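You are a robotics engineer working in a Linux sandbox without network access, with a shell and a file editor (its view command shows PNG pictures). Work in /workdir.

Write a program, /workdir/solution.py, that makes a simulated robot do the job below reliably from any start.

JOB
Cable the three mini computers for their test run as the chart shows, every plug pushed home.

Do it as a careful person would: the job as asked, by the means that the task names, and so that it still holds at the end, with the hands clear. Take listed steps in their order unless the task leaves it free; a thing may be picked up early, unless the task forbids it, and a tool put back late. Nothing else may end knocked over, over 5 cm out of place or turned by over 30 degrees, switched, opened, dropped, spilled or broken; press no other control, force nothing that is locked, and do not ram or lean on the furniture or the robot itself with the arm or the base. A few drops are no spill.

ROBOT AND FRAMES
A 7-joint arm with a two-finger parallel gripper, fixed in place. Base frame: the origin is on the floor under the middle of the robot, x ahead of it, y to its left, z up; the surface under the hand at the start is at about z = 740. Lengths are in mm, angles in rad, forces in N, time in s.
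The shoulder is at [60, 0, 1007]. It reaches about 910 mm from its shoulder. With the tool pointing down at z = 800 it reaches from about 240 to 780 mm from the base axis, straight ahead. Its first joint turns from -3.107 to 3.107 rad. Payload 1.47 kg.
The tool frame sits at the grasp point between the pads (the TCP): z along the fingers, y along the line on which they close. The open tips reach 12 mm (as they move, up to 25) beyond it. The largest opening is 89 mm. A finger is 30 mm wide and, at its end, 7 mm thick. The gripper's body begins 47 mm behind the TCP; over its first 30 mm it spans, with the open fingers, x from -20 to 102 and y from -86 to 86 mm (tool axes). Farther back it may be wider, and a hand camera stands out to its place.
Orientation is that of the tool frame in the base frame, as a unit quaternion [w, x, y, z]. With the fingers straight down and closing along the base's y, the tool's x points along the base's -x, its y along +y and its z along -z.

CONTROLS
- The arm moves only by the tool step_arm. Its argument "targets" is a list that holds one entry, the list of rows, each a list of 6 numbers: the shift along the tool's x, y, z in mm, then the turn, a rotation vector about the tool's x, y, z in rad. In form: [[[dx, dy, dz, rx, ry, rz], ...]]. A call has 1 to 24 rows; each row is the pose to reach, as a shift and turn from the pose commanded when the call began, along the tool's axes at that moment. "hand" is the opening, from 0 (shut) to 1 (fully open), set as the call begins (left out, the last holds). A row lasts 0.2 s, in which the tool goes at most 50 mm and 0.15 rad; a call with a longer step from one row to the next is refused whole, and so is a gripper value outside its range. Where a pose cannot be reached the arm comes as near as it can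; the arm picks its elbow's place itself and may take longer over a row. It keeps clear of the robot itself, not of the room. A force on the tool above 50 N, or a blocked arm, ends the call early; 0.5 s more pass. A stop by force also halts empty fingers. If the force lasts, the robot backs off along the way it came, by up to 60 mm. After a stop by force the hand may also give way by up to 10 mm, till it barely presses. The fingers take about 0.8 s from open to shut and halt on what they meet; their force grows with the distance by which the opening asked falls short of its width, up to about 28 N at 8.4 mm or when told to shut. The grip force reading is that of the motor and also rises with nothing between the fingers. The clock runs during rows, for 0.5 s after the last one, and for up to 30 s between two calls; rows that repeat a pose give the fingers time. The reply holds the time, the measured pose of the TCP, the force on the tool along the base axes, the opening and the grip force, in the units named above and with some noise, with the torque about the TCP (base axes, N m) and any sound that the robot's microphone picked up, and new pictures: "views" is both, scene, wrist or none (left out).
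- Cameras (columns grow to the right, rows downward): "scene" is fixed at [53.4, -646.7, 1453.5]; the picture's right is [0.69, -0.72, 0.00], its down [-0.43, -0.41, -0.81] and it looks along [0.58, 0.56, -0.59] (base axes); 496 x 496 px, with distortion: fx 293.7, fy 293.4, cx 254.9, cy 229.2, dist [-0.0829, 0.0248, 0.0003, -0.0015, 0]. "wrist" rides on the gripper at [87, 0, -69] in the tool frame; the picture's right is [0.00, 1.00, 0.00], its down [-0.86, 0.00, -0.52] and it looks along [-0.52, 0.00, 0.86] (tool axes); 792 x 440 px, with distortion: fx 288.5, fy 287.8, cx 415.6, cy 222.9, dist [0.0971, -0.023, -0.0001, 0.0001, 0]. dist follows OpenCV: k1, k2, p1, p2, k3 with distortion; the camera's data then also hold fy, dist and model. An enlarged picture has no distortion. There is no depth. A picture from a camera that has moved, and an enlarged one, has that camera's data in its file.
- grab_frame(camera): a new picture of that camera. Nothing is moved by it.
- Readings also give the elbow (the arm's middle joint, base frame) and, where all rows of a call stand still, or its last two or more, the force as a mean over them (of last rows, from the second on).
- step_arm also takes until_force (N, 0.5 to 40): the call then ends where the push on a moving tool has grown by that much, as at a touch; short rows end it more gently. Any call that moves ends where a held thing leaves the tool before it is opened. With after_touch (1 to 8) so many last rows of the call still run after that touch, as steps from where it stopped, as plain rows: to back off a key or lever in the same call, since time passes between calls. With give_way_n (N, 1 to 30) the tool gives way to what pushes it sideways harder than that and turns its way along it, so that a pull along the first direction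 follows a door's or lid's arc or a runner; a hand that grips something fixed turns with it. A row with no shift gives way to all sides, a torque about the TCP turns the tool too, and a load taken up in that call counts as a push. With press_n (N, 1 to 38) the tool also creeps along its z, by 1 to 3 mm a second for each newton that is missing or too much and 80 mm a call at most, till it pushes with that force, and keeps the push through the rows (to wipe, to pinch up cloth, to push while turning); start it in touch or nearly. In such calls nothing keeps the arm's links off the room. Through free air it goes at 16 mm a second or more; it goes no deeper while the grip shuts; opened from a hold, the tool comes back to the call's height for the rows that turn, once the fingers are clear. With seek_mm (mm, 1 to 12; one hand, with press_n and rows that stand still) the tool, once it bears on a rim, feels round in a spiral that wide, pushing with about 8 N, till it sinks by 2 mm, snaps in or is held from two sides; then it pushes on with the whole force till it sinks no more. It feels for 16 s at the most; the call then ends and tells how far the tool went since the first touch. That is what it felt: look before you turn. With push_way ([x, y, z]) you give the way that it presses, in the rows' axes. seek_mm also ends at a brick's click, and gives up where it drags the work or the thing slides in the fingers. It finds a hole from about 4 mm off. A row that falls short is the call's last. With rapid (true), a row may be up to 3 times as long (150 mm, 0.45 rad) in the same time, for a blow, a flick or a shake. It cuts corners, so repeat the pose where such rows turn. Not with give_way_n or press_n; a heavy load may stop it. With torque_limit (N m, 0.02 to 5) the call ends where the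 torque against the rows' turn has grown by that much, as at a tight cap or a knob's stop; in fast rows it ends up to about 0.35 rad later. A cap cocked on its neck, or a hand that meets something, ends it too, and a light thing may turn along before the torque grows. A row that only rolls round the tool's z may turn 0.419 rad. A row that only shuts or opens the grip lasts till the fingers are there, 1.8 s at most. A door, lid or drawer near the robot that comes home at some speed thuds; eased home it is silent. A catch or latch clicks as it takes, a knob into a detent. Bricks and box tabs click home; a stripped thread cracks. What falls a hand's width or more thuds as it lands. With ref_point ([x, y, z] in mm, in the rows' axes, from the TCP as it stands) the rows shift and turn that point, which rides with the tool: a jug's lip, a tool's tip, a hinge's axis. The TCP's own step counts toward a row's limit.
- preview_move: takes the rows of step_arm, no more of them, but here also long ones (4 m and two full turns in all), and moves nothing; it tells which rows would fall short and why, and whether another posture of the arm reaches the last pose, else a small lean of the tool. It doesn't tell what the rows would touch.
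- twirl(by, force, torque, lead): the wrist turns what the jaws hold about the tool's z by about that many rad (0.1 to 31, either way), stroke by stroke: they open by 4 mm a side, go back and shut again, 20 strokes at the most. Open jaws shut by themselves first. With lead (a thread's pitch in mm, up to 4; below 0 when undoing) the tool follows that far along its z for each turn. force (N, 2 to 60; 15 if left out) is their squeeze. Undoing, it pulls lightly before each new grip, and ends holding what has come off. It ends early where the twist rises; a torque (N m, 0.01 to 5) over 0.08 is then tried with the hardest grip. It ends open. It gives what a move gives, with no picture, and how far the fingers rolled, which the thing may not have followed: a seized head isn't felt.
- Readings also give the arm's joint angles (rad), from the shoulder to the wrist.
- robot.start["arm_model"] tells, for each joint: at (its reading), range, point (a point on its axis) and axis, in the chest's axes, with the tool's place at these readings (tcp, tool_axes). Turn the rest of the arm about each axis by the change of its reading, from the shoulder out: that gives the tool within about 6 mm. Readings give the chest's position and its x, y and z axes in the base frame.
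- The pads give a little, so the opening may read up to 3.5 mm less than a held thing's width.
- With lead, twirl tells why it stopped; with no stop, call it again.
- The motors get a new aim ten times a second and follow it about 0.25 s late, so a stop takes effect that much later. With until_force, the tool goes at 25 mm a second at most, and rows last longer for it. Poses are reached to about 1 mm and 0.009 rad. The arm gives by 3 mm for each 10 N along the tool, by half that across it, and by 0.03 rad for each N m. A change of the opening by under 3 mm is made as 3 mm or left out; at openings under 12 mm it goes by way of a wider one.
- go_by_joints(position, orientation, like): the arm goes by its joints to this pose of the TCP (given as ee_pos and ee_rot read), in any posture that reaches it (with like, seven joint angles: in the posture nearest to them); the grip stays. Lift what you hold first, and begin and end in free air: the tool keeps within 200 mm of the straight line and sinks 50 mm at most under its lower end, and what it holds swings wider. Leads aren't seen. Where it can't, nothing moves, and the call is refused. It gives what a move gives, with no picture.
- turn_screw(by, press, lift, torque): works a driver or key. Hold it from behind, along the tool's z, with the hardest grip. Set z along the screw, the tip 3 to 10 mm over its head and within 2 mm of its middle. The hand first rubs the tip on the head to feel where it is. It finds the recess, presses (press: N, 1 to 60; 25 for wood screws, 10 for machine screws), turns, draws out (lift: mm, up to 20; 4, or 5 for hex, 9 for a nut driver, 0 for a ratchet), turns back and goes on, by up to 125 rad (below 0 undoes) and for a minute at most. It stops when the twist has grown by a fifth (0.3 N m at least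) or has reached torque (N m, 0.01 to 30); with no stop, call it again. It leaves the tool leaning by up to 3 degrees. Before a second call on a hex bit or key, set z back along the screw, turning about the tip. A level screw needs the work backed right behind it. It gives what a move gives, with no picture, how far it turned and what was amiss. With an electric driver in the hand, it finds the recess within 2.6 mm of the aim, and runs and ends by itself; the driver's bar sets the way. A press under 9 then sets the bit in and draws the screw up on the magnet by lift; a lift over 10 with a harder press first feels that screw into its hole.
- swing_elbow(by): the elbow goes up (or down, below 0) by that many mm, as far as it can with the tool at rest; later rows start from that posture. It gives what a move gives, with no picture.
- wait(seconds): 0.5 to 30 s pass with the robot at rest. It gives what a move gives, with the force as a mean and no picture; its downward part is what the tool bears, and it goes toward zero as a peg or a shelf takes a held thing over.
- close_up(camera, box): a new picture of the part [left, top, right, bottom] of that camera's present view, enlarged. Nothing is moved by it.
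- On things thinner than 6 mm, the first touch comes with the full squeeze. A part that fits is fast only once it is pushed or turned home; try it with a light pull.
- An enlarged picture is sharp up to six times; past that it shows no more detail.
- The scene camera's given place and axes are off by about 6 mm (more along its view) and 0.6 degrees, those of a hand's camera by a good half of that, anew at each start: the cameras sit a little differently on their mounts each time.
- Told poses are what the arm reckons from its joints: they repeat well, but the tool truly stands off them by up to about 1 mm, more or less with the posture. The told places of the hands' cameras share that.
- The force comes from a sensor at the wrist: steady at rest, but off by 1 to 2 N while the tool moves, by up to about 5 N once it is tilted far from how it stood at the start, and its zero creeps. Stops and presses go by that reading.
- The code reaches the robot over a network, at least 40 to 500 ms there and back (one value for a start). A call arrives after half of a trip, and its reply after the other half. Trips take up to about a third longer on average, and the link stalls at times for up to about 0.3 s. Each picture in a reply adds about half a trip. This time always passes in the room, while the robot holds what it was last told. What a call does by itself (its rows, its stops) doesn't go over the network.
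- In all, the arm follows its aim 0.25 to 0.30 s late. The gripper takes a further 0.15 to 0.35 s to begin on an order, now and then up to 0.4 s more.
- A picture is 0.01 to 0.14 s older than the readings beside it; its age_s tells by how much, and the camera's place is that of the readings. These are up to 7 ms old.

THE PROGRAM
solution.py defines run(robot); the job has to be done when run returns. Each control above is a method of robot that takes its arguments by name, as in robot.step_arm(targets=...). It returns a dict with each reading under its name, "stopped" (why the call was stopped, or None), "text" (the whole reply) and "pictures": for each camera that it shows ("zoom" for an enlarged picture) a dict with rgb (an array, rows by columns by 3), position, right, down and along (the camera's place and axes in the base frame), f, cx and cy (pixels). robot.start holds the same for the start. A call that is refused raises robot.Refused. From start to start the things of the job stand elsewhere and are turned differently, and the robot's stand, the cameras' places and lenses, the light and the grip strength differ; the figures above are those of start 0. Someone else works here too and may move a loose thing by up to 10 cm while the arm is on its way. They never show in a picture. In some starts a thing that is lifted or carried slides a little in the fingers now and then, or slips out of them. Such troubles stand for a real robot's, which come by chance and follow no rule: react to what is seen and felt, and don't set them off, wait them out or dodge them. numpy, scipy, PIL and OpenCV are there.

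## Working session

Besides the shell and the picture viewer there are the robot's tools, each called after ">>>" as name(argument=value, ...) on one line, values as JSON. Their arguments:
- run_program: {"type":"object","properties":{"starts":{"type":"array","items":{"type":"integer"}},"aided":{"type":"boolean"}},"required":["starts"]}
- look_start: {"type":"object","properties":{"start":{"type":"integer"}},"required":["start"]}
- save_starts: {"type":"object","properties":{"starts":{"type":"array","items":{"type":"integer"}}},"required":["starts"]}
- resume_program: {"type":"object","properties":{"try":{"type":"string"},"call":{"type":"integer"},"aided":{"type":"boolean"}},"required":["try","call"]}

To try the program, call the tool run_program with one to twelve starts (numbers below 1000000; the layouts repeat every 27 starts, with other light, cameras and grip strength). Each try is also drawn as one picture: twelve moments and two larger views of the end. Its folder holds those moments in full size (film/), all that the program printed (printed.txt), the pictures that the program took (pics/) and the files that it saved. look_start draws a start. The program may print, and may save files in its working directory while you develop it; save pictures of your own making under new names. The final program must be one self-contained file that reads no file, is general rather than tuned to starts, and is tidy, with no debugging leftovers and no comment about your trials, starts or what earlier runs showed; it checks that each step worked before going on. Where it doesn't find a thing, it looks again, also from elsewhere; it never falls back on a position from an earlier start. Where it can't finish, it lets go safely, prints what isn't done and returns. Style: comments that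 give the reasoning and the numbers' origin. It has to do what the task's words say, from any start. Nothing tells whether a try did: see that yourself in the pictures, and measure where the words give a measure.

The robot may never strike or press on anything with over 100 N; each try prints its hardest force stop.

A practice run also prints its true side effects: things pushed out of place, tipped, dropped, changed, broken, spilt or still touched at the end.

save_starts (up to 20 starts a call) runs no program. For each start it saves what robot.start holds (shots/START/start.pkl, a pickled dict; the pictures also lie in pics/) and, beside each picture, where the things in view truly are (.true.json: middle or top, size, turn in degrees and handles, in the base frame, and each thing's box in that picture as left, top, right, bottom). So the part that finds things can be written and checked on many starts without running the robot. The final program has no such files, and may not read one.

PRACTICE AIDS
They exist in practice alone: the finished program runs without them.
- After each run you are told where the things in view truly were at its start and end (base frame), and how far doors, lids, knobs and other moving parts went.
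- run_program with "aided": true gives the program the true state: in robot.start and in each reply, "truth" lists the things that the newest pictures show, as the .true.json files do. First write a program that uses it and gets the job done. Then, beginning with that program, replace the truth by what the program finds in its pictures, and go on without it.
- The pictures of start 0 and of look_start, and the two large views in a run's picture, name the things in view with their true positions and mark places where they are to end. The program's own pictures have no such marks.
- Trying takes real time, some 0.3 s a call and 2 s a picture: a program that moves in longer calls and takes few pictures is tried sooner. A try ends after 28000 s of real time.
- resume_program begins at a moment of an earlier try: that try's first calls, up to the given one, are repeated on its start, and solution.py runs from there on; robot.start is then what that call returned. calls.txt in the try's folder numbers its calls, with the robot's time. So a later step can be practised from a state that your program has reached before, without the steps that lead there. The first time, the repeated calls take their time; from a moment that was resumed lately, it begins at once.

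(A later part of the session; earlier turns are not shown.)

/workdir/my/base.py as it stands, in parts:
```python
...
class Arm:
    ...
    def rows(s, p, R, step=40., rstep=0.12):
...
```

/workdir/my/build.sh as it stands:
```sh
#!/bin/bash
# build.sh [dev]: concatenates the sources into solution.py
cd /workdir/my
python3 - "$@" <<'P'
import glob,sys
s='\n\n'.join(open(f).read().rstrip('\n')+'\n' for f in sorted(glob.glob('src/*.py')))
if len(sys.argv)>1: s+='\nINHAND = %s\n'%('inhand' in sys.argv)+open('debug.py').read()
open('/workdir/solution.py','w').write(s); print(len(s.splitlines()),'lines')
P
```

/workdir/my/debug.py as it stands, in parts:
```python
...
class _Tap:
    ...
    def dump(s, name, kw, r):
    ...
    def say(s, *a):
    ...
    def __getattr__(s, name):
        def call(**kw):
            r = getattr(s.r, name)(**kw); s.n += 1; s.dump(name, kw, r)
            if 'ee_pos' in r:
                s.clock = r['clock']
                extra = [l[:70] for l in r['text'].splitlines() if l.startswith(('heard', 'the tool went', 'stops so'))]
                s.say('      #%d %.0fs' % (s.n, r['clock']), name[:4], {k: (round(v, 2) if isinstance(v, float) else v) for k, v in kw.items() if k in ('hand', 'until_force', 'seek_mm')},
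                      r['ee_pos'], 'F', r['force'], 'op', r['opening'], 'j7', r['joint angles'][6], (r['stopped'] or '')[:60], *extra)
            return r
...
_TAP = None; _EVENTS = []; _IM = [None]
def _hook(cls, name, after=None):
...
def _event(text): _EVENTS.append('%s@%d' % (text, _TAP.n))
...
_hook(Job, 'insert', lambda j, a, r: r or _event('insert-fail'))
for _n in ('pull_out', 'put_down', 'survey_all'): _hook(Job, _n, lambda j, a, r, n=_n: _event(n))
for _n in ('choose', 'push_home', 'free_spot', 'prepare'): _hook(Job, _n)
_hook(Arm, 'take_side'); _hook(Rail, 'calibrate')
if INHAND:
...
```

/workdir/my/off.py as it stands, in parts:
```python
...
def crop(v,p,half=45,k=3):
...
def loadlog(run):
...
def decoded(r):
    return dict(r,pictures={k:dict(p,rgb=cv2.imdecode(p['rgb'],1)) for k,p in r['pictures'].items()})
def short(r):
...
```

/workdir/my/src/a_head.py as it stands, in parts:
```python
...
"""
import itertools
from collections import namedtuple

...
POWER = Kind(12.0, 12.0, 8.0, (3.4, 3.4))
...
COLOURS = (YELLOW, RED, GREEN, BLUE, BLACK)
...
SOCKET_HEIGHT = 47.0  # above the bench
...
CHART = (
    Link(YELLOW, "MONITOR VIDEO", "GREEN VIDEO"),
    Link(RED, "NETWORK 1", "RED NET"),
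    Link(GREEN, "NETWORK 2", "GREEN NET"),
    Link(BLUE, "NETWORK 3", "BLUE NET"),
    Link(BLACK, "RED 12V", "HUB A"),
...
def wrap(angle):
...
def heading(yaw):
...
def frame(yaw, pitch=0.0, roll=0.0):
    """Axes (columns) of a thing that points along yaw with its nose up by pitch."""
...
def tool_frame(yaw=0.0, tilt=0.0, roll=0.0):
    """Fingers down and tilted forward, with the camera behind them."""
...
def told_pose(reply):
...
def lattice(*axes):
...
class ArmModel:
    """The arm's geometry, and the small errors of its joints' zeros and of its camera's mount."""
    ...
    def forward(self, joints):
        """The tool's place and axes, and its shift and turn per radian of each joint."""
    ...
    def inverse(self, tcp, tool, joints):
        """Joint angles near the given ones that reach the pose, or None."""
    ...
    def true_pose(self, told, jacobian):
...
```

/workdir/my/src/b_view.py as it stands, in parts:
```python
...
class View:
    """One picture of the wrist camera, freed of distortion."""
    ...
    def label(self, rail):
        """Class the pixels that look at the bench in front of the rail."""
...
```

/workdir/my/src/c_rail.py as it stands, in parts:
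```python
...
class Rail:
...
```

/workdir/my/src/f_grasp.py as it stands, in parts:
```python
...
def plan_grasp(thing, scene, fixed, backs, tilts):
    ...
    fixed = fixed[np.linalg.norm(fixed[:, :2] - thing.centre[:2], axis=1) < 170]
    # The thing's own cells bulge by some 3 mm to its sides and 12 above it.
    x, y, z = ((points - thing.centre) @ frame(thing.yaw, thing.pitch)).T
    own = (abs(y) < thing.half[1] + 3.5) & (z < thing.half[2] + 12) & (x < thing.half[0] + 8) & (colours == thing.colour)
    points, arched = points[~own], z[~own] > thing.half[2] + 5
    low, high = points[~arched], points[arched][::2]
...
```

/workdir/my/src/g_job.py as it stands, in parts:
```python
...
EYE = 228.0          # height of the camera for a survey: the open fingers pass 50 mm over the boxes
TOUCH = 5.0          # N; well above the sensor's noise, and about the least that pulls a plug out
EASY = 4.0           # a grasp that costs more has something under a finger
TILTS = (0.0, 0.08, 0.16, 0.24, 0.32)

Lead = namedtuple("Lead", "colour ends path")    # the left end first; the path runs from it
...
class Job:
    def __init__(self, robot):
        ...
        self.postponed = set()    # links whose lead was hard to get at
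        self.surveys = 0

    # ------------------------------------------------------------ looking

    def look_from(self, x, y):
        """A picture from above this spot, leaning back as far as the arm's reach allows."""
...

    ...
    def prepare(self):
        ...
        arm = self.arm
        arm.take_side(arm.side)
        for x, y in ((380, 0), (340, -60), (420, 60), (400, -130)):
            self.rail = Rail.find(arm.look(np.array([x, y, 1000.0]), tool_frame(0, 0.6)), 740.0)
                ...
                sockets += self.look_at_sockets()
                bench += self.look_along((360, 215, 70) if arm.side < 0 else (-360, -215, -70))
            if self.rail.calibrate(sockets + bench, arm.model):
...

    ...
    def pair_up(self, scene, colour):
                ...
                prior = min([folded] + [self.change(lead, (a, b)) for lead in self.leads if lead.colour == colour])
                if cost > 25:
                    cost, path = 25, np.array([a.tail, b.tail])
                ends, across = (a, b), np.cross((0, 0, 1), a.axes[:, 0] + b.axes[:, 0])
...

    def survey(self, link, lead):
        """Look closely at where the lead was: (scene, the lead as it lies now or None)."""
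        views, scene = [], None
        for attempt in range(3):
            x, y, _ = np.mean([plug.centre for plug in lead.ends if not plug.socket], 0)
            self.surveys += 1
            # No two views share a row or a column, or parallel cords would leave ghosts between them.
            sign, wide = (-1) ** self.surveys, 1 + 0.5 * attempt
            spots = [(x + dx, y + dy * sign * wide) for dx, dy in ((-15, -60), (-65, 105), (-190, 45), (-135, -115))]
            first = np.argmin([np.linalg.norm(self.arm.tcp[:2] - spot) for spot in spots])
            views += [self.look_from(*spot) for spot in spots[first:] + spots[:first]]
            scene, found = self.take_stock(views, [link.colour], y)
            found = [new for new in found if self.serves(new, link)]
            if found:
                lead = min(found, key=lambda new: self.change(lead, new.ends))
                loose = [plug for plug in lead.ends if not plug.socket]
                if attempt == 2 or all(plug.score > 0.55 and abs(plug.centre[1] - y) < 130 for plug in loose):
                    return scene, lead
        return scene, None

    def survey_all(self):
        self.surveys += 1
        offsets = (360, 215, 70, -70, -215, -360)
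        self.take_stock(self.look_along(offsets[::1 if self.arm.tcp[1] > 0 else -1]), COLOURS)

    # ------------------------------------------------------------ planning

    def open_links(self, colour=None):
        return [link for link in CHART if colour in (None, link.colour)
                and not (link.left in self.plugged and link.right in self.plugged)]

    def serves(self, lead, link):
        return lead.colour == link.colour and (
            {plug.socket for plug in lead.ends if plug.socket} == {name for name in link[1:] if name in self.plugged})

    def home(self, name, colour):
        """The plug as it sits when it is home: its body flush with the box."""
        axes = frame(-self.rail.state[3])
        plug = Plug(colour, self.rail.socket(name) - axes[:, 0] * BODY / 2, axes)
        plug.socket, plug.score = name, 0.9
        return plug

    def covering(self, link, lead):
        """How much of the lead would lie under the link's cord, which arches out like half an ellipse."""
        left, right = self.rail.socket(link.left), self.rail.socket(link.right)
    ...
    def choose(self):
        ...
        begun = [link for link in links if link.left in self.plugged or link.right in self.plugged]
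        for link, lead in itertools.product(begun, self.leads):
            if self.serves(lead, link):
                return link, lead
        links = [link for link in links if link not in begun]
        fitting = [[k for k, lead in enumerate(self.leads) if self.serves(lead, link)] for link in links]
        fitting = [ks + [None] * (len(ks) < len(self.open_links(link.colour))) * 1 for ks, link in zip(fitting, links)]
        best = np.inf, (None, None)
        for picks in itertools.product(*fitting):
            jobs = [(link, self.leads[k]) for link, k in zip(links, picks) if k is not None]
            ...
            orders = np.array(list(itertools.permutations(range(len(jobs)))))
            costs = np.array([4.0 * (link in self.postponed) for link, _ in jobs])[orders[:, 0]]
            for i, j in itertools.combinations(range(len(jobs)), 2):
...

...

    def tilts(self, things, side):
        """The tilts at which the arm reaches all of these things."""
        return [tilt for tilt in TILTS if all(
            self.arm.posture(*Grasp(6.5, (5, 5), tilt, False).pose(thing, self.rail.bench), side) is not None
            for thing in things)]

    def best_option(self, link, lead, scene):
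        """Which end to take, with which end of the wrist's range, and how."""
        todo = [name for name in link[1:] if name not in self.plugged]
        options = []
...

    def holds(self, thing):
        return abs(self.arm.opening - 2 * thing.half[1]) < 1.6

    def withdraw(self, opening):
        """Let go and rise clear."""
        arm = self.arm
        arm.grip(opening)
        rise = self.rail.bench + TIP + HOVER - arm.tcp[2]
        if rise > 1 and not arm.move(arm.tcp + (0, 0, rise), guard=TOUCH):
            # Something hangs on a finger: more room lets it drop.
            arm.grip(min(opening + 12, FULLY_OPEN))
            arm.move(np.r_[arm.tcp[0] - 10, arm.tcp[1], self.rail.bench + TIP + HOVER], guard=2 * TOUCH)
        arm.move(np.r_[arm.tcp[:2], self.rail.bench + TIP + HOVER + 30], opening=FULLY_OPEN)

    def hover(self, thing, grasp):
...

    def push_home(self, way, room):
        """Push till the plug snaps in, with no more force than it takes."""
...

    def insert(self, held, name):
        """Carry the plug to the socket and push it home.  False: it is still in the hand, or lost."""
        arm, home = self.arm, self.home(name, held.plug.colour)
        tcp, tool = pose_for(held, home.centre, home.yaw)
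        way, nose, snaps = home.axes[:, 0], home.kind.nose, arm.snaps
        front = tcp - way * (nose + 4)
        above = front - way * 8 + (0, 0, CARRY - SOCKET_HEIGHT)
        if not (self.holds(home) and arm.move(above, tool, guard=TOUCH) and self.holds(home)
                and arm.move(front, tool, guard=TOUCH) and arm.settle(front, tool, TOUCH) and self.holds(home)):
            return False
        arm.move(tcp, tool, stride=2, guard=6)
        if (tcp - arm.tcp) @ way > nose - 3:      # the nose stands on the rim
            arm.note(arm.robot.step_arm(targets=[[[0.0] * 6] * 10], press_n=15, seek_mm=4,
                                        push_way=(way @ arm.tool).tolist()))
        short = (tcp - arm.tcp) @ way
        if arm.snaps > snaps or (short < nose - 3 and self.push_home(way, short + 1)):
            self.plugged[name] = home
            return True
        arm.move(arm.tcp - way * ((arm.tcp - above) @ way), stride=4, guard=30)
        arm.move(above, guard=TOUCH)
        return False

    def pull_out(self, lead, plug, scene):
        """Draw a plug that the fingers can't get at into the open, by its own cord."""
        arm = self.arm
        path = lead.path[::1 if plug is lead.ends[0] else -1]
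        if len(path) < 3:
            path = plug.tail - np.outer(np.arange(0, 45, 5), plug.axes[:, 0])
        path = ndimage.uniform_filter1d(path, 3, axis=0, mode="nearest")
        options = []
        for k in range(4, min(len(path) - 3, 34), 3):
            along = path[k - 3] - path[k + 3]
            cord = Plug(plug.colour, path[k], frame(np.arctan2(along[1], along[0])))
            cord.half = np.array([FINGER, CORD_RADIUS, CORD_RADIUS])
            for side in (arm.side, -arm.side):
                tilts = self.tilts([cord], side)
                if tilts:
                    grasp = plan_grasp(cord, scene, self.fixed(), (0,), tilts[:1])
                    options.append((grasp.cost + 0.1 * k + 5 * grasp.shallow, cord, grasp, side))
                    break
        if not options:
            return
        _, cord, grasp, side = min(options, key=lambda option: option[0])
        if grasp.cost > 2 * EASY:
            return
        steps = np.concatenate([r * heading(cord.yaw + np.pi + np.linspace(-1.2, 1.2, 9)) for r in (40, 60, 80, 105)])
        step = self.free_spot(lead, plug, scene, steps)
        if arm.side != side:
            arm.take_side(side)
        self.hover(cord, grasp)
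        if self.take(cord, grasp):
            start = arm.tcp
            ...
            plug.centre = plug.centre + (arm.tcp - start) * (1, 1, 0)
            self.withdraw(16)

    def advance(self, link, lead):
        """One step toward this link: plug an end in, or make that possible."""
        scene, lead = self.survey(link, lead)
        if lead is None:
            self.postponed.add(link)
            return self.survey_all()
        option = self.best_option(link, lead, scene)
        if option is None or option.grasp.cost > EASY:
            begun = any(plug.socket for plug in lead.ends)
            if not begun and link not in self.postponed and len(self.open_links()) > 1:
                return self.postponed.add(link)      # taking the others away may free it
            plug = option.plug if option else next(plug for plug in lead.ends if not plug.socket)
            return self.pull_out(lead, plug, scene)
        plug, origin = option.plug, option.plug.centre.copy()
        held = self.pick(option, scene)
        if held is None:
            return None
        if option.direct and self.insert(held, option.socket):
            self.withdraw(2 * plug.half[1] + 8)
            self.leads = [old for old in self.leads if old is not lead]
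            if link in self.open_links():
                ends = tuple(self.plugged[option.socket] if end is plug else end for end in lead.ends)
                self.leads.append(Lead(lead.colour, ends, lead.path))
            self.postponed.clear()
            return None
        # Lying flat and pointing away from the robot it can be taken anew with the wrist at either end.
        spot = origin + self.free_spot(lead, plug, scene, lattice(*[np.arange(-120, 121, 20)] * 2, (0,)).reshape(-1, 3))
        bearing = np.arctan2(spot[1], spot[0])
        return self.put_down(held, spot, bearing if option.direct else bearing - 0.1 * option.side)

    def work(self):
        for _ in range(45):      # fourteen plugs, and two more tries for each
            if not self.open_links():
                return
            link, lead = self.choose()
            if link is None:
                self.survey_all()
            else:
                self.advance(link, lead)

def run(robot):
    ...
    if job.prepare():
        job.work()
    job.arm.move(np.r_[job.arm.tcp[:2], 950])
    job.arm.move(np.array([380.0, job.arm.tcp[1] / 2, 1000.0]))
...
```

View /workdir/my/a.png

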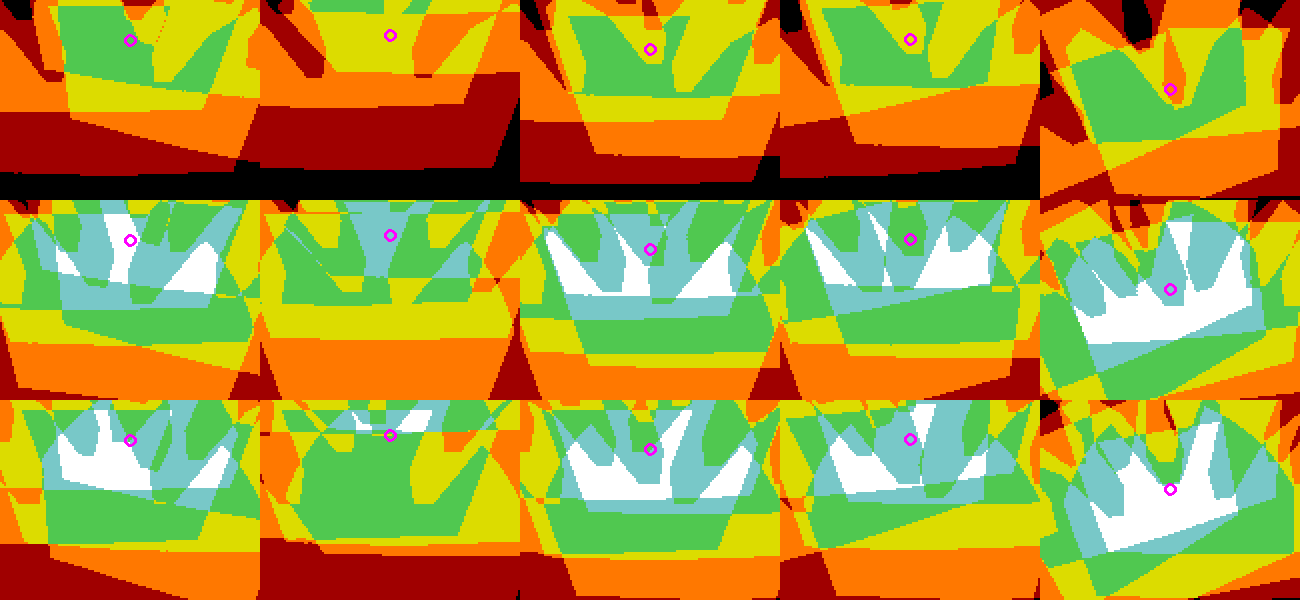

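```bash
cd /workdir/my && cat > t8.py <<'E'
from off import *
L=loadlog('008'); model=ArmModel(L[0][2])
pics=[(i,r) for i,(n,k,r) in enumerate(L) if i and 'wrist' in r.get('pictures',{}) and r['opening']>85]
V=[View(decoded(r),model) for i,r in pics if i<=29]
rail=Rail.find(V[0],740.); print(len(V),rail.calibrate(V[1:],model),rail.state.round(1))
when={'NETWORK 1':(50,RED),'RED NET':(73,RED),'NETWORK 2':(98,GREEN),'GREEN NET':(124,GREEN),'MONITOR VIDEO':(152,YELLOW),'GREEN VIDEO':(180,YELLOW),'HUB C':(212,BLACK),'BLUE NET':(236,BLUE),'NETWORK 3':(261,BLUE),'HUB A':(328,BLACK)}
W=[(i,View(decoded(r),model).label(rail)) for i,r in pics if 50<i<400 and r['ee_pos'][0]>530]
pickle.dump((rail,model,W),open('w8.pkl','wb'))
ims=[]
for name,(t,col) in when.items():
    s=rail.socket(name); vs=[v for i,v in W if i>t and abs(v.position[1]-s[1])<110 and v.position[0]>s[0]-135]
    vs=sorted(vs,key=lambda v:-v.position[0])[:3]
    sc=[Plug(col,s+(-14-d,0,0.8),np.eye(3)).likeness(vs) if vs else 0 for d in range(-2,12)]
    print('%-14s'%name,[(v.position-s)[:2].round().tolist() for v in vs],np.round(sc,2))
    if vs: ims.append(crop(vs[0],Plug(col,s+(-14,0,0.8),np.eye(3)),40,3))
cv2.imwrite('a.png',np.vstack([np.hstack(ims[:5]),np.hstack((ims[5:]+[ims[0]*0]*5)[:5])]))
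E
python3 t8.py
```

```text
23 True [679.6 -91.  787.   -0.    0.   -0.6  -0.4  -0.1   0.2   0.4   0.4]
NETWORK 1      [[-122.0, 98.0], [-125.0, -41.0]] [ 0.6   0.67  0.71  0.72  0.62  0.55  0.38  0.4   0.29  0.09  0.06 -0.14 -0.26 -0.36]
RED NET        [[-92.0, -12.0], [-126.0, 86.0], [-133.0, -87.0]] [0.71 0.72 0.75 0.77 0.66 0.69 0.44 0.4  0.27 0.34 0.35 0.23 0.12 0.11]
NETWORK 2      [[-125.0, -5.0]] [ 0.46  0.62  0.62  0.67  0.67  0.33  0.41  0.12  0.21  0.08  0.   -0.07 -0.19 -0.09]
GREEN NET      [[-103.0, -109.0], [-133.0, 40.0]] [ 0.74  0.8   0.8   0.63  0.4   0.33  0.06 -0.06 -0.04 -0.28 -0.55 -0.41 -0.59 -0.61]
MONITOR VIDEO  [] [0 0 0 0 0 0 0 0 0 0 0 0 0 0]
GREEN VIDEO    [[-103.0, -73.0], [-105.0, -106.0], [-133.0, 76.0]] [ 0.46  0.58  0.59  0.6  -0.13 -0.4  -0.54 -0.45 -0.53 -0.73 -0.72 -0.62 -0.78 -0.72]
HUB C          [[-105.0, 78.0]] [ 0.47  0.56  0.56  0.71  0.72  0.72  0.62  0.5   0.29  0.32  0.09 -0.09 -0.15 -0.25]
BLUE NET       [[-82.0, -52.0], [-103.0, 18.0], [-106.0, -15.0]] [ 0.86  0.89  0.9   0.56  0.18  0.15 -0.16 -0.44 -0.35 -0.45 -0.49 -0.51 -0.64 -0.61]
NETWORK 3      [] [0 0 0 0 0 0 0 0 0 0 0 0 0 0]
HUB A          [] [0 0 0 0 0 0 0 0 0 0 0 0 0 0]
```

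View /workdir/my/a.png

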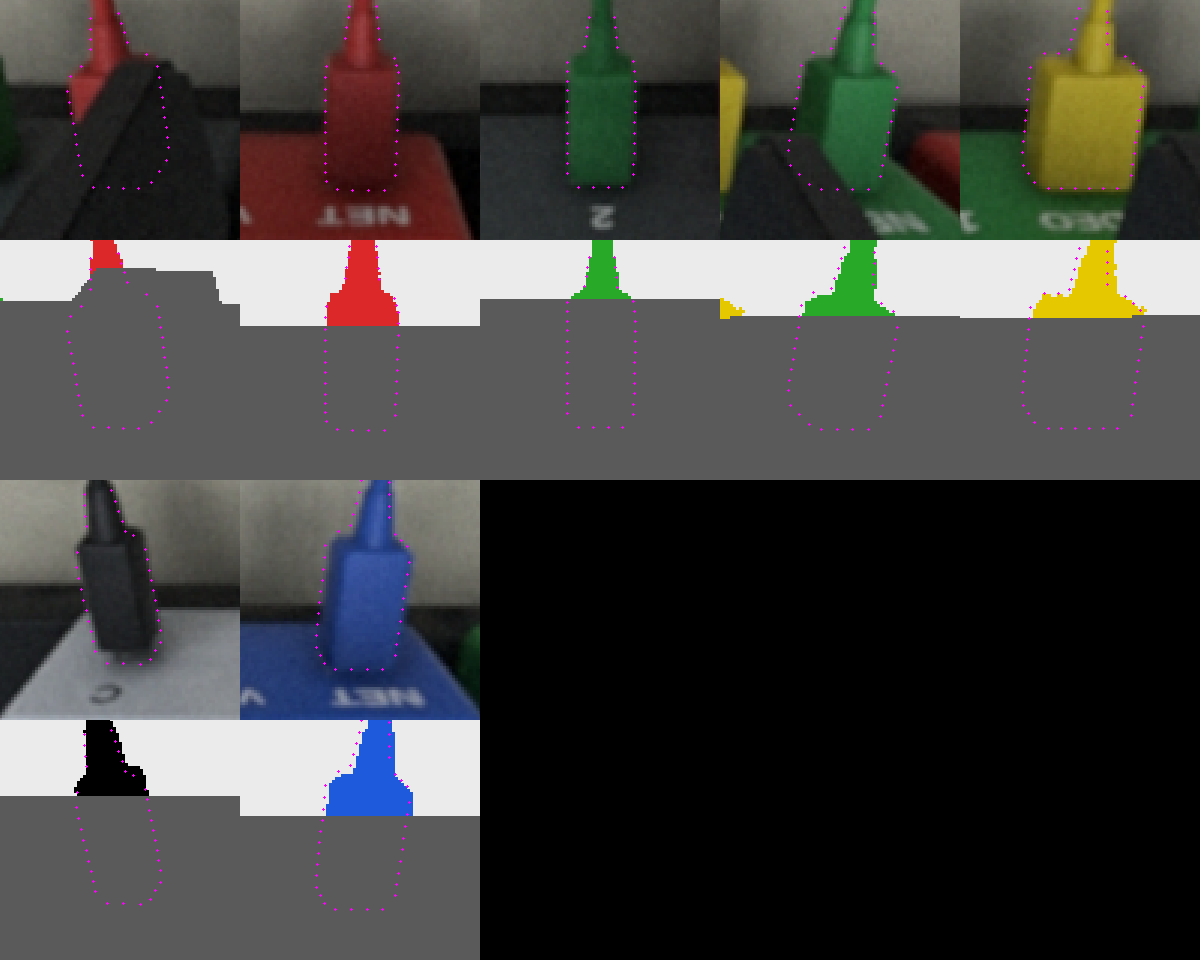

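```bash
cd /workdir/my && cp -r src src_v1 && cat > src/e_arm.py <<'E'
# ---------------------------------------------------------------- the arm

FULLY_OPEN = 89.0
CAMERA_SEAT = np.array([87.0, 0.0, -69.0])
GIVE = 0.35          # mm per N by which the arm yields when it pushes level


class Arm:
    """Moves in true coordinates: the told pose, corrected by the arm's model."""

    def __init__(self, robot):
        self.robot, self.model = robot, ArmModel(robot.start)
        self.heard = Counter()      # a plug snaps as it goes home, and pops as it comes out
        self.note(robot.start)

    def note(self, reply):
        self.reply, self.joints = reply, np.array(reply["joint angles"])
        self.tcp, self.tool = self.model.true_pose(told_pose(reply), self.model.forward(self.joints)[2])
        self.opening, self.force = reply["opening"], np.array(reply["force"], float)
        self.miss = np.zeros(6)
        for line in reply.get("text", "").splitlines():
            if line.startswith("heard"):
                self.heard.update(re.findall("snap|pop", line))
        # With the camera toward the robot the last joint is near one of its two ends.
        self.side = 1 if self.joints[6] > 0 else -1

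    def posture(self, tcp, tool, side):
        """Joint angles for the pose with the last joint at this end, or None if it is not in easy reach."""
        bearing, yaw = np.arctan2(tcp[1], tcp[0]), np.arctan2(-tool[0, 1], tool[1, 1])
        # Swinging the elbow out takes the wrist about 0.3 rad past its end, less with the arm stretched.
        if not -2.6 < side * wrap(bearing - yaw) < np.interp(np.hypot(*tcp[:2]), (600, 740), (0.35, 0.12)):
            return None
        seed = bearing + 0.6 * side, 0.6, -0.7 * side, 1.9, 0.5 * side, 0.9, 2.6 * side
        joints = self.model.inverse(tcp, tool, seed)
        return joints if joints is not None and joints[3] > 0.8 else None

    def take_side(self, side, anew=False):
        """Have the wrist at this end and the shoulder unwound; turn high over the bench, far from the monitor."""
        wound = abs(wrap(self.joints[0] - np.arctan2(self.tcp[1], self.tcp[0]))) > 1.3
        if side == self.side and not wound and not anew:
            return
        tcp, tool = np.array([380.0, -80.0 * side, 1000.0]), tool_frame()
        self.move(np.r_[self.tcp[:2], max(self.tcp[2], 900)])
        self.move(np.r_[tcp[0], self.tcp[1].clip(-150, 150), tcp[2]], opening=FULLY_OPEN)
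        x, y, z, w = Rotation.from_matrix(tool).as_quat()
        self.note(self.robot.go_by_joints(position=tcp.tolist(), orientation=[w, x, y, z],
                                          like=self.posture(tcp, tool, side).tolist()))

    def way_to(self, tcp, tool):
        """The shift and turn to that pose, in the tool's axes."""
        return np.r_[(tcp - self.tcp) @ self.tool, Rotation.from_matrix(self.tool.T @ tool).as_rotvec()]

    def is_at(self, tcp, tool, tolerance):
        """Within tolerance mm, a turn counted at the end of a 60 mm lever."""
        way = self.way_to(tcp, tool)
        return max(np.linalg.norm(way[:3]), 60 * np.linalg.norm(way[3:])) < tolerance

    def move(self, tcp, tool=None, stride=45.0, guard=None, opening=None, look=False):
        """Go straight to the pose, stride mm a row, stopping at guard N.  True if it got there."""
        tool = self.tool if tool is None else tool
        options = {} if guard is None else {"until_force": guard}
        if opening is not None:
            options["hand"] = opening / FULLY_OPEN
        while True:
            # Rows count from the commanded pose, which is not told.  Of the last move's miss
            # about half is chance, and by that much the commanded pose differs from the read one.
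            way = self.way_to(tcp, tool) - self.miss / 2
            count = 1 + int(max(np.linalg.norm(way[:3]) / stride, np.linalg.norm(way[3:]) / 0.13))
            shares = np.minimum(np.arange(1, count + 1 + look) / count, 1)    # a picture waits a row
            last = len(shares) <= 24
            views = {"views": "wrist"} if look and last else {}
            before = self.tcp, self.tool
            self.note(self.robot.step_arm(targets=[np.outer(shares[:24], way).tolist()], **options, **views))
            if self.reply["stopped"]:
                return False
            if self.is_at(tcp, tool, 5) and last:
                self.miss = self.way_to(tcp, tool)
                return True
            if last or self.is_at(*before, 4):
                return False

    def settle(self, tcp, tool, guard, tolerance):
        """A move ends up to a millimetre or two off; short ones take that out."""
        for _ in range(3):
            if self.is_at(tcp, tool, tolerance) or not self.move(tcp, tool, guard=guard):
                break
        return self.is_at(tcp, tool, 2.5)

    def nudge(self, shift, rows=1, **options):
        """Shift the commanded pose, whatever the load, and stay there for some rows."""
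        self.note(self.robot.step_arm(targets=[[[*(shift @ self.tool).tolist(), 0.0, 0.0, 0.0]] * rows], **options))

    def press(self, way, force, shift=np.zeros(3), **seek):
        self.nudge(shift, 9, press_n=force, push_way=(way @ self.tool).tolist(), **seek)

    def ease(self, way, rest):
        """Take back nearly all of a push along way; rest is what the sensor reads without one."""
        self.nudge(0.9 * GIVE * way * min((self.force - rest) @ way, 0), 2)

    def grip(self, opening):
        self.nudge(np.zeros(3), hand=opening / FULLY_OPEN)

    def look(self, tcp, tool):
        """Go there with the fingers wide open, and take a picture."""
        self.move(tcp, tool, opening=FULLY_OPEN, look=True)
        if "wrist" not in self.reply["pictures"] or self.opening < FULLY_OPEN - 3:
            self.nudge(np.zeros(3), 3, hand=1.0, views="wrist")
        return View(self.reply, self.model)
E
sed -i 's/^import itertools$/import itertools\nimport re/; s/^from collections import namedtuple/from collections import Counter, namedtuple/' src/a_head.py
python3 - <<'E'
import re
p='/workdir/my/src/f_grasp.py'; s=open(p).read()
s=s.replace('''    # The thing's own cells bulge by some 3 mm to its sides and 12 above it.
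    x, y, z = ((points - thing.centre) @ frame(thing.yaw, thing.pitch)).T
    own = (abs(y) < thing.half[1] + 3.5) & (z < thing.half[2] + 12) & (x < thing.half[0] + 8) & (colours == thing.colour)
''','''    # The thing's own cells bulge by some 3 mm to its sides, and by up to 20 toward the cameras.
    x, y, z = ((points - thing.centre) @ frame(thing.yaw, thing.pitch)).T
    own = (abs(y) < thing.half[1] + 3.5) & (z < thing.half[2] + 20) & (x < thing.half[0] + 8) & (colours == thing.colour)
''')
open(p,'w').write(s)

p='/workdir/my/src/g_job.py'; s=open(p).read()
def swap(name, new):
    global s
    m=re.search(r'    def %s\(.*?(?=\n    def |\n    @|\n    # -----|\n\ndef )'%name, s, re.S); assert m, name
    s=s[:m.start()]+new.strip('\n')+'\n'+s[m.end():]
s=s.replace("TILTS = (0.0, 0.08, 0.16, 0.24, 0.32)\n","TILTS = (0.08, 0.16, 0.24, 0.32, 0.4)    # forward: that adds reach, and keeps the hand off the boxes\nAXIS = np.array([0, 0, 1.6])     # a socket's axis, from the middle of its mouth as the camera sees it\n")
s=s.replace('''        self.surveys = 0
''','''        self.failures = Counter()     # for each link, the fruitless steps in a row
        self.doubtful = set()     # sockets whose plugs may not be home
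        self.surveys = 0
''',1)
swap('look_from','''
    def look_from(self, x, y, height=EYE, tilts=(-0.25, -0.1, 0.05, 0.2, 0.35), retreat=230):
        """A picture from above this spot.  Out of reach, the hand tilts forward and retreats to keep it in view."""
        arm, green = self.arm, self.rail.state[1]
        for tilt in tilts:
            eye = np.array([max(x - retreat * (tilt - tilts[0]), self.rail.face(y) - 350),
                            np.clip(y, green - 420, green + 420), self.rail.bench + height])
            yaw = arm.side * max(arm.side * np.arctan2(eye[1], eye[0] + 70) + 0.2, 0)    # off the wrist's stop
            tool = tool_frame(yaw, tilt)
            tcp = eye - tool @ CAMERA_SEAT
            if arm.posture(tcp, tool, arm.side) is not None:
                break
        return arm.look(tcp, tool)

    def turn_to(self, y):
        """Ready the wrist for looking at the bench around y."""
        self.arm.take_side(self.arm.side if y * self.arm.side < 80 else -self.arm.side)
''')
s=s.replace("        arm.take_side(arm.side)\n        for x, y in ((380, 0)","        arm.take_side(arm.side, anew=True)\n        for x, y in ((380, 0)")
swap('survey','''
    def survey(self, link, lead):
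        """Look closely at where the lead was: (scene, the lead as it lies now or None)."""
        views, scene = [], None
        for attempt in range(3):
            x, y, _ = np.mean([plug.centre for plug in lead.ends if not plug.socket], 0)
            face = self.rail.face(y)
            x = min(x, face - 95)       # any nearer, the wrist would come close to the wall
            self.surveys += 1
            self.turn_to(y)
            # No two views share a row or a column, or parallel cords would leave ghosts between them.
            spread = (-1) ** self.surveys * (1 + 0.25 * attempt)
            spots = [(x - 15, -55, EYE), (x - 150, -125, 250), (face - 310, -50, 270),
                     (face - 335, 110, 270), (x - 130, 15, EYE), (x - 60, 95, EYE)]
            # The lead may have been moved meanwhile, so old pictures are a last resort.
            views = views * (attempt == 2) + [self.look_from(at, y + spread * dy, height) for at, dy, height in spots]
            scene, found = self.take_stock(views, [link.colour], y)
            found = [new for new in found if self.serves(new, link)]
            if found:
                new = min(found, key=lambda new: self.change(lead, new.ends))
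                loose = [plug for plug in new.ends if not plug.socket]
                clear = all(plug.score > 0.55 and abs(plug.centre[1] - y) < 130 for plug in loose)
                if len(self.open_links(link.colour)) > 1:
                    # Among like leads a begun one must be traced, and another should be the one meant.
                    clear &= len(new.path) > 2 and (len(loose) == 1 or attempt > 0 or self.change(lead, new.ends) < 4)
                if clear or attempt == 2:
                    return scene, new
                if len(loose) == 1 or self.change(lead, new.ends) < 4 or len(self.open_links(link.colour)) == 1:
                    lead = new
        return scene, None
''')
swap('survey_all','''
    def survey_all(self):
        self.surveys += 1
        views = []
        for side in (self.arm.side, -self.arm.side):
            self.arm.take_side(side)
            views += self.look_along(-side * COLUMNS)
        self.take_stock(views, COLOURS)

    def inspect(self):
        """Look down on the seated plugs, and doubt those whose rear ends are not where they belong."""
        views = []
        for side in (self.arm.side, -self.arm.side):
            self.arm.take_side(side)
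            for y in self.rail.state[1] + 45 - side * np.array([305, 220, 130, 45]):
                views.append(self.look_from(self.rail.face(y) - 80, y, EYE, (0.05, 0.2, 0.35), 0).label(self.rail))
        for name, plug in self.plugged.items():
            near = sorted(views, key=lambda view: abs(view.position[1] - plug.centre[1]))[:2]
            out = np.array([0, 1, 2.5, 4, 6, 8, 10])
            likeness = np.array([Plug(plug.colour, plug.centre + AXIS / 2 - d * plug.axes[:, 0], plug.axes).likeness(near)
                                 for d in out])
            if likeness[out < 2].max() < max(likeness[out > 2].max(), 0.35):
                self.doubtful.add(name)
''')
s=s.replace("bench += self.look_along((360, 215, 70) if arm.side < 0 else (-360, -215, -70))","bench += self.look_along(-arm.side * COLUMNS)")
s=s.replace("TOUCH = 5.0 ","COLUMNS = np.array([360, 215, 70])      # of a survey of the whole bench, to each side of the green computer\nTOUCH = 5.0 ")
s=s.replace('''                if cost > 25:
''','''                if bool(a.socket) != bool(b.socket):
                    # A plug that still lies where another lead ended belongs to that lead.
                    prior += 12 * any(distance(b, end) < 8 for lead in self.leads if a not in lead.ends
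                                      and lead.colour == colour for end in lead.ends)
                if cost > 25:
''')
s=s.replace('''        for link, lead in itertools.product(begun, self.leads):
            if self.serves(lead, link):
                return link, lead
        links = [link for link in links if link not in begun]
''','''        waiting = [(link, lead) for link in sorted(begun, key=self.failures.__getitem__)
                   for lead in self.leads if self.serves(lead, link)]
        if waiting and self.failures[waiting[0][0]] < 6:
            return waiting[0]
        links = [link for link in links if link not in begun]
''')
s=s.replace("        best = np.inf, (None, None)\n","        best = np.inf, waiting[0] if waiting else (None, None)\n")
s=s.replace("costs = np.array([4.0 * (link in self.postponed) for link, _ in jobs])[orders[:, 0]]","costs = np.array([4.0 * (link in self.postponed) + self.failures[link] / 2 for link, _ in jobs])[orders[:, 0]]")
swap('tilts','''
    def tilts(self, things, side):
        """The tilts at which the arm reaches all of these things, and can push on those in sockets."""
        def reaches(thing, tilt):
            tcp, tool = Grasp(6.5, (5, 5), tilt, False).pose(thing, self.rail.bench)
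            return self.arm.posture(tcp + thing.axes[:, 0] * 45 * GIVE * bool(thing.socket), tool, side) is not None

        return [tilt for tilt in TILTS if all(reaches(thing, tilt) for thing in things)]
''')
swap('holds','''
    def holds(self, thing):
        # A square plug may lie rolled by its cord and be caught across its corners; its round nose won't mind.
        return -1.6 < self.arm.opening - 2 * thing.half[1] < (5.5 if 2 * thing.half[1] == POWER.width else 1.6)
''')
swap('withdraw','''
    def withdraw(self, opening):
        """Let go and rise clear."""
        arm, clear = self.arm, self.rail.bench + TIP + HOVER
        arm.grip(max(opening, arm.opening + 5))
        if clear > arm.tcp[2] + 1 and not arm.move(np.r_[arm.tcp[0] - 2, arm.tcp[1], clear], guard=TOUCH):
            # Something hangs on a finger: more room lets it drop.
            arm.grip(min(arm.opening + 12, FULLY_OPEN))
            arm.move(np.r_[arm.tcp[0] - 10, arm.tcp[1], clear], guard=2 * TOUCH)
        arm.move(np.r_[arm.tcp[:2], clear + 30], opening=FULLY_OPEN)
''')
swap('take','''
    def close_on(self, thing, grasp):
        """From hovering over it, go down and shut the fingers.  False if something was in the way."""
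        arm = self.arm
        tcp, tool = grasp.pose(thing, self.rail.bench)
        over = tcp - tool[:, 2] * (15 if grasp.entry.any() else 16)     # the tips just above a plug
        arm.grip(grasp.opening(thing))
        if not arm.move(over + grasp.entry, tool, guard=TOUCH):
            return False
        if not arm.settle(over, tool, TOUCH, min(0.6 * min(grasp.gaps), 1.3)):
            return False
        arm.move(tcp, tool, stride=3, guard=4)
        # Resting on a cord the tips still have the upper half of a plug between them.
        if not arm.is_at(tcp, tool, 2.5 if grasp.shallow else 5.5):
            return False
        arm.grip(0)
        return True

    def take(self, thing, grasp):
        """Grasp it and bring it back under where the fingers came down."""
        arm = self.arm
        if self.close_on(thing, grasp) and self.holds(thing):
            centre = (thing.centre - arm.tcp) @ arm.tool * (1, 0, 1)
            held = Held(thing, centre, np.arcsin(arm.tool[:, 2] @ heading(thing.yaw)) - thing.pitch)
            if not grasp.entry.any() or (arm.move(arm.tcp + (0, 0, 6), guard=TOUCH)
                                         and arm.move(arm.tcp + grasp.entry, guard=TOUCH)):
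                return held
        self.withdraw(grasp.opening(thing))
        return None
''')
swap('pick','''
    def pick(self, option, scene, wary):
        """Lift the plug, if a last look shows it still there."""
        arm, plug = self.arm, option.plug
        arm.take_side(option.side)
        view = self.hover(plug, option.grasp)
        if plug.likeness([view]) < (0.5 * plug.score - 0.1 if wary else -0.3):
            return None
        held = self.take(plug.fit(scene.views + [view], self.rail.bench), option.grasp)
        if held:
            arm.move(arm.tcp + (0, 0, self.rail.bench + CARRY - plug.centre[2]), guard=TOUCH)
        return held
''')
swap('push_home','''
    def push_home(self, way, rest, snaps):
        """Push harder by stages, to one stage past the snap.  True if that was heard."""
        arm = self.arm
        for force in (22, 30, 38, 38):       # plugs take up to about 35 N
            snapped = arm.heard["snap"] > snaps
            # A side load makes the nose bind, so the hand steps aside from it.
            load = arm.force - rest
            arm.press(way, force, 0.6 * GIVE * (load - way * (load @ way)))
            if snapped:
                break
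        if arm.heard["snap"] == snaps:
            arm.nudge(way * 7 * GIVE, 4)     # 45 N: just under the robot's own limit
        arm.ease(way, rest)
        return arm.heard["snap"] > snaps
''')
swap('insert','''
    def insert(self, held, name):
        """Carry the plug to the socket and push it in.  False: it is still in the hand, or lost."""
        arm, home = self.arm, self.home(name, held.plug.colour)
        tcp, tool = pose_for(held, home.centre + AXIS, home.yaw)
        way = home.axes[:, 0]
        mouth = tcp - way * home.kind.nose      # where the nose meets the face
        front = mouth - way * 4
        above = front - way * 8 + (0, 0, CARRY - SOCKET_HEIGHT)
        if not (self.holds(home) and arm.move(above, tool, guard=TOUCH) and self.holds(home)
                and arm.move(front, tool, guard=TOUCH) and arm.settle(front, tool, TOUCH, 0.7) and self.holds(home)):
            return False
        rest, snaps = arm.force, arm.heard["snap"]

        def entered():
            return arm.heard["snap"] > snaps or (arm.tcp - mouth) @ way > 2.8

        # Even the stiffest socket takes the first half of the nose at 14 N.
        arm.move(mouth + way * 2, tool, stride=1.5)
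        arm.press(way, 14)
        if not entered():       # it stands on the rim
            arm.ease(way, rest)
            arm.move(mouth - way, tool, stride=2)
            arm.press(way, 12, seek_mm=6)
        if entered() and self.push_home(way, rest, snaps):
            self.plugged[name] = home
            return True
        arm.ease(way, rest)
        if self.holds(home) and not arm.move(arm.tcp - way * ((arm.tcp - above) @ way), stride=2, guard=6):
            self.plugged[name] = home       # it is fast in the socket, and gets a push with a new grip
            self.doubtful.add(name)
            return True
        arm.move(above, guard=TOUCH)
        return False

    def press_again(self, name):
        """Take hold of a seated plug and push it home; the fingers tell if it is there at all."""
        arm, plug = self.arm, self.plugged[name]
        side = max((arm.side, -arm.side), key=lambda side: len(self.tilts([plug], side)))
        grasp = Grasp(8, (4, 4), min(self.tilts([plug], side), default=TILTS[-1]), False)
        arm.take_side(side, anew=True)
        self.hover(plug, grasp)
        rest = arm.force
        if self.close_on(plug, grasp):
            if arm.opening > plug.kind.width - 2.5:
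                arm.press(plug.axes[:, 0], 14)
                self.push_home(plug.axes[:, 0], rest, arm.heard["snap"])
            else:
                del self.plugged[name]
                self.leads = [lead for lead in self.leads if plug not in lead.ends]
        self.withdraw(grasp.opening(plug))
''')
s=s.replace('''        if not options:
            return
''','''        if not options:
            return False
''').replace('''        if grasp.cost > 2 * EASY:
            return
''','''        if grasp.cost > 2 * EASY:
            return False
''').replace('''        if arm.side != side:
            arm.take_side(side)
        self.hover(cord, grasp)
''','''        arm.take_side(side)
        self.hover(cord, grasp)
''').replace('''            self.withdraw(16)
''','''            self.withdraw(16)
        return True
''')
swap('advance','''
    def advance(self, link, lead):
        """One step toward this link: plug an end in (True), or make that possible."""
        failures = self.failures[link]
        scene, lead = self.survey(link, lead)
        if lead is None:
            self.postponed.add(link)
            self.survey_all()
            return False
        option = self.best_option(link, lead, scene)
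        hard = option is None or option.grasp.cost > EASY
        begun = any(plug.socket for plug in lead.ends)
        if hard and not begun and link not in self.postponed and len(self.open_links()) > 1:
            self.postponed.add(link)      # taking the others away may free it
            return False
        # What has failed twice is not tried again on a plug that lies just as it did.
        if (hard and failures % 3 < 2) or (not hard and failures % 3 == 2):
            plug = option.plug if option else next(plug for plug in lead.ends if not plug.socket)
            if self.pull_out(lead, plug, scene):
                return False
        if option is None or option.grasp.cost > 5 * EASY:
            return False
        plug, origin = option.plug, option.plug.centre.copy()
        held = self.pick(option, scene, wary=failures == 0)
        if held is None:
            return False
        if option.direct and self.insert(held, option.socket):
            self.withdraw(plug.kind.width + 8)
            self.leads = [old for old in self.leads if old is not lead]
            if link in self.open_links():
                ends = tuple(self.plugged[option.socket] if end is plug else end for end in lead.ends)
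                self.leads.append(Lead(lead.colour, ends, lead.path))
            return True
        # Lying flat and pointing away from the robot it can be taken anew with the wrist at either end.
        spot = origin + self.free_spot(lead, plug, scene, lattice(*[np.arange(-120, 121, 20)] * 2, (0,)).reshape(-1, 3))
        bearing = np.arctan2(spot[1], spot[0])
        self.put_down(held, spot, bearing if option.direct else bearing - 0.1 * option.side)
        return False
''')
swap('work','''
    def work(self, steps):
        """Go on till all plugs are in and have been seen or felt to be home."""
        pops, inspected = self.arm.heard["pop"], False
        for _ in range(steps):
            if self.doubtful:
                self.press_again(self.doubtful.pop())
            elif self.arm.heard["pop"] > pops or not (self.open_links() or inspected):
                pops, inspected = self.arm.heard["pop"], True
                self.inspect()
            elif not self.open_links():
                return
            else:
                inspected = False
                link, lead = self.choose()
                if link is None:
                    self.survey_all()
                elif self.advance(link, lead):
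                    self.failures[link] = 0
                    self.postponed.clear()
                else:
                    self.failures[link] += 1
                    if self.failures[link] % 4 == 0:     # it may be after the wrong thing
                        self.survey_all()
''')
s=s.replace("        job.work()\n","        job.work(STEPS)\n").replace("EASY = 4.0 ","STEPS = 70           # fourteen plugs, and four more tries for each\nEASY = 4.0 ")
open(p,'w').write(s)

p='/workdir/my/debug.py'; s=open(p).read()
s=s.replace("for _n in ('pull_out', 'put_down', 'survey_all')","for _n in ('pull_out', 'put_down', 'survey_all', 'press_again')")
s=s.replace("_hook(Arm, 'take_side'); ","_hook(Job, 'inspect', lambda j, a, r: _TAP.say('doubtful', j.doubtful)); STEPS = 28\n")
s=s.replace("('hand', 'until_force', 'seek_mm')","('hand', 'until_force', 'seek_mm', 'press_n')")
s=s.replace("            if 'ee_pos' in r:\n","            if 'seek_mm' in kw: _event('seek')\n            if 'pop' in r.get('text', '').partition('heard')[2][:30]: _event('POP')\n            if 'ee_pos' in r:\n")
s=s.replace("'j7', r['joint angles'][6],","'j', r['joint angles'][0], r['joint angles'][6], 'REACH' * ('out of reach' in r['text']),")
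open(p,'w').write(s)
E
./build.sh dev && python3 -c "import ast;ast.parse(open('/workdir/solution.py').read())" && python3 -m pyflakes /workdir/solution.py 2>/dev/null | head; cat t7.py
```

```text
1503 lines
from off import *
import types
for st in S7:
    s,log=pickle.load(open(f'/workdir/runs/007_start{st}/log.pkl','rb'))
    rail,m,views,T,g=load7(st)
    job=Job(types.SimpleNamespace(start=s)); job.rail=rail; job.arm.model=m
    t=time.time(); sc,found=job.take_stock(views,COLOURS); t1=time.time()
    out=[]
    while job.open_links():
        link,lead=job.choose()
        if link is None: out.append('NONE'); break
        o=job.best_option(link,lead,sc); g=o.grasp
        out.append('%s/%s c%.1f%s'%(link.right[:6],'LR'[o.socket==link.right],g.cost,'' if o.direct else ' IND'))
        for n in link[1:]: job.plugged[n]=job.home(n,link.colour)
        job.leads=[l for l in job.leads if l is not lead]
    print(st,len(found),[len(l.path) for l in found],'%.1f %.1f'%(t1-t,time.time()-t1),' | '.join(out))
```

```bash
cd /workdir/my
grep -n "def " src/g_job.py | tr '\n' ' ' | cut -c1-1500; python3 t7.py
```

```text
17:def distance(a, b): 21:def pose_for(held, centre, yaw): 28:    def __init__(self, robot): 40:    def look_from(self, x, y, height=EYE, tilts=(-0.25, -0.1, 0.05, 0.2, 0.35), retreat=230): 53:    def turn_to(self, y): 57:    def look_along(self, offsets): 64:    def look_at_sockets(self): 74:    def prepare(self): 94:    def take_stock(self, views, colours, middle=None): 112:    def change(lead, ends): 117:    def pair_up(self, scene, colour): 147:    def survey(self, link, lead): 177:    def survey_all(self): 185:    def inspect(self): 202:    def open_links(self, colour=None): 206:    def serves(self, lead, link): 210:    def home(self, name, colour): 217: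    def covering(self, link, lead): 227:    def choose(self): 256:    def fixed(self): 261:    def tilts(self, things, side): 263:        def reaches(thing, tilt): 269:    def best_option(self, link, lead, scene): 288:    def free_spot(self, lead, plug, scene, steps): 306:    def holds(self, thing): 310:    def withdraw(self, opening): 320:    def hover(self, thing, grasp): 324:    def close_on(self, thing, grasp): 341:    def take(self, thing, grasp): 353:    def pick(self, option, scene, wary): 365:    def put_down(self, held, centre, yaw): 376:    def push_home(self, way, rest, snaps): 391:    def insert(self, held, name): 404:        def entered(): 425:    def press_again(self, name): 442:    def pull_out(self, lead, plug, scene): 477:    def advance(self, link, lead): 515:    def work(self, steps): 540:def run(robot)
10 7 [87, 78, 79, 78, 79, 79, 78] 5.0 0.7 RED NE/L c0.2 | GREEN /L c0.2 | BLUE N/R c0.2 | GREEN /L c0.2 | HUB A/R c0.2 | HUB B/R c0.2 | HUB C/R c0.2
18 7 [87, 78, 80, 78, 79, 80, 78] 5.2 0.5 RED NE/L c0.2 | GREEN /R c0.2 | BLUE N/R c0.2 | GREEN /L c0.2 | HUB A/R c0.2 | HUB B/R c0.3 | HUB C/R c1.7
23 7 [87, 78, 79, 78, 2, 78, 79] 4.7 0.6 RED NE/L c0.2 | GREEN /L c0.2 | BLUE N/L c0.2 | GREEN /L c0.5 | HUB A/R c0.2 | HUB B/R c0.2 | HUB C/R c0.2
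12 7 [86, 78, 79, 79, 2, 78, 79] 4.2 0.5 RED NE/L c0.2 | HUB B/R c0.2 | BLUE N/L c0.2 | GREEN /L c0.2 | GREEN /L c0.2 | HUB A/R c0.2 | HUB C/R c3.2
3 7 [86, 78, 79, 78, 79, 78, 2] 4.1 0.6 RED NE/R c0.2 | GREEN /R c0.2 | BLUE N/R c0.2 | GREEN /L c0.2 | HUB A/R c0.2 | HUB B/R c0.2 | HUB C/R c0.2
20 7 [87, 78, 79, 79, 78, 78, 79] 4.2 0.7 RED NE/L c0.2 | HUB C/R c0.2 | HUB A/R c0.2 | BLUE N/L c0.2 | GREEN /R c0.2 | GREEN /L c0.2 | HUB B/R c0.2
25 7 [87, 79, 79, 79, 78, 79, 79] 4.3 0.6 RED NE/L c0.2 | GREEN /L c1.4 | BLUE N/L c0.2 | GREEN /L c0.2 | HUB A/R c0.2 | HUB B/R c1.4 | HUB C/R c0.2
4 7 [86, 78, 80, 79, 79, 78, 78] 4.2 0.6 RED NE/L c0.2 | GREEN /R c0.2 | BLUE N/R c1.4 | GREEN /L c0.2 | HUB C/R c0.2 | HUB A/R c0.2 | HUB B/R c0.2
22 7 [87, 78, 79, 79, 78, 79, 78] 5.2 0.6 GREEN /L c0.2 | RED NE/R c0.9 | BLUE N/L c0.2 | GREEN /L c0.2 | HUB C/R c0.2 | HUB A/R c0.2 | HUB B/R c0.2
8 7 [87, 79, 79, 78, 78, 78, 79] 4.5 0.5 RED NE/L c0.2 | GREEN /L c0.2 | BLUE N/L c0.2 | GREEN /L c0.2 | HUB A/R c0.2 | HUB B/R c0.2 | HUB C/R c0.2
13 7 [86, 78, 79, 78, 78, 79, 80] 3.4 0.5 GREEN /L c0.2 | RED NE/L c1.4 | GREEN /L c0.2 | HUB A/R c0.2 IND | BLUE N/L c0.2 | HUB B/R c0.2 | HUB C/R c0.2
24 7 [87, 78, 80, 78, 78, 79, 79] 3.7 0.5 GREEN /L c0.2 | BLUE N/L c0.2 | GREEN /L c1.8 | RED NE/L c3.1 | HUB A/R c0.2 | HUB B/R c0.2 | HUB C/R c0.3
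```

```bash
cd /workdir/my && python3 - <<'E'
p='/workdir/my/src/g_job.py'; s=open(p).read()
old=s[s.index("                if len(self.open_links(link.colour)) > 1:\n"):s.index("        return scene, None\n")]
new='''                # Among like leads a begun one must be traced, and another should be the one that was meant.
                alone, begun = len(self.open_links(link.colour)) == 1, len(loose) == 1
                meant = alone or begun or attempt > 0 or self.change(lead, new.ends) < 4
                if attempt == 2 or (clear and meant and (alone or not begun or len(new.path) > 2)):
                    return scene, new
                lead = new if meant else lead
'''
s=s.replace(old,new); open(p,'w').write(s)
E
./build.sh dev
```

```text
1502 lines
```

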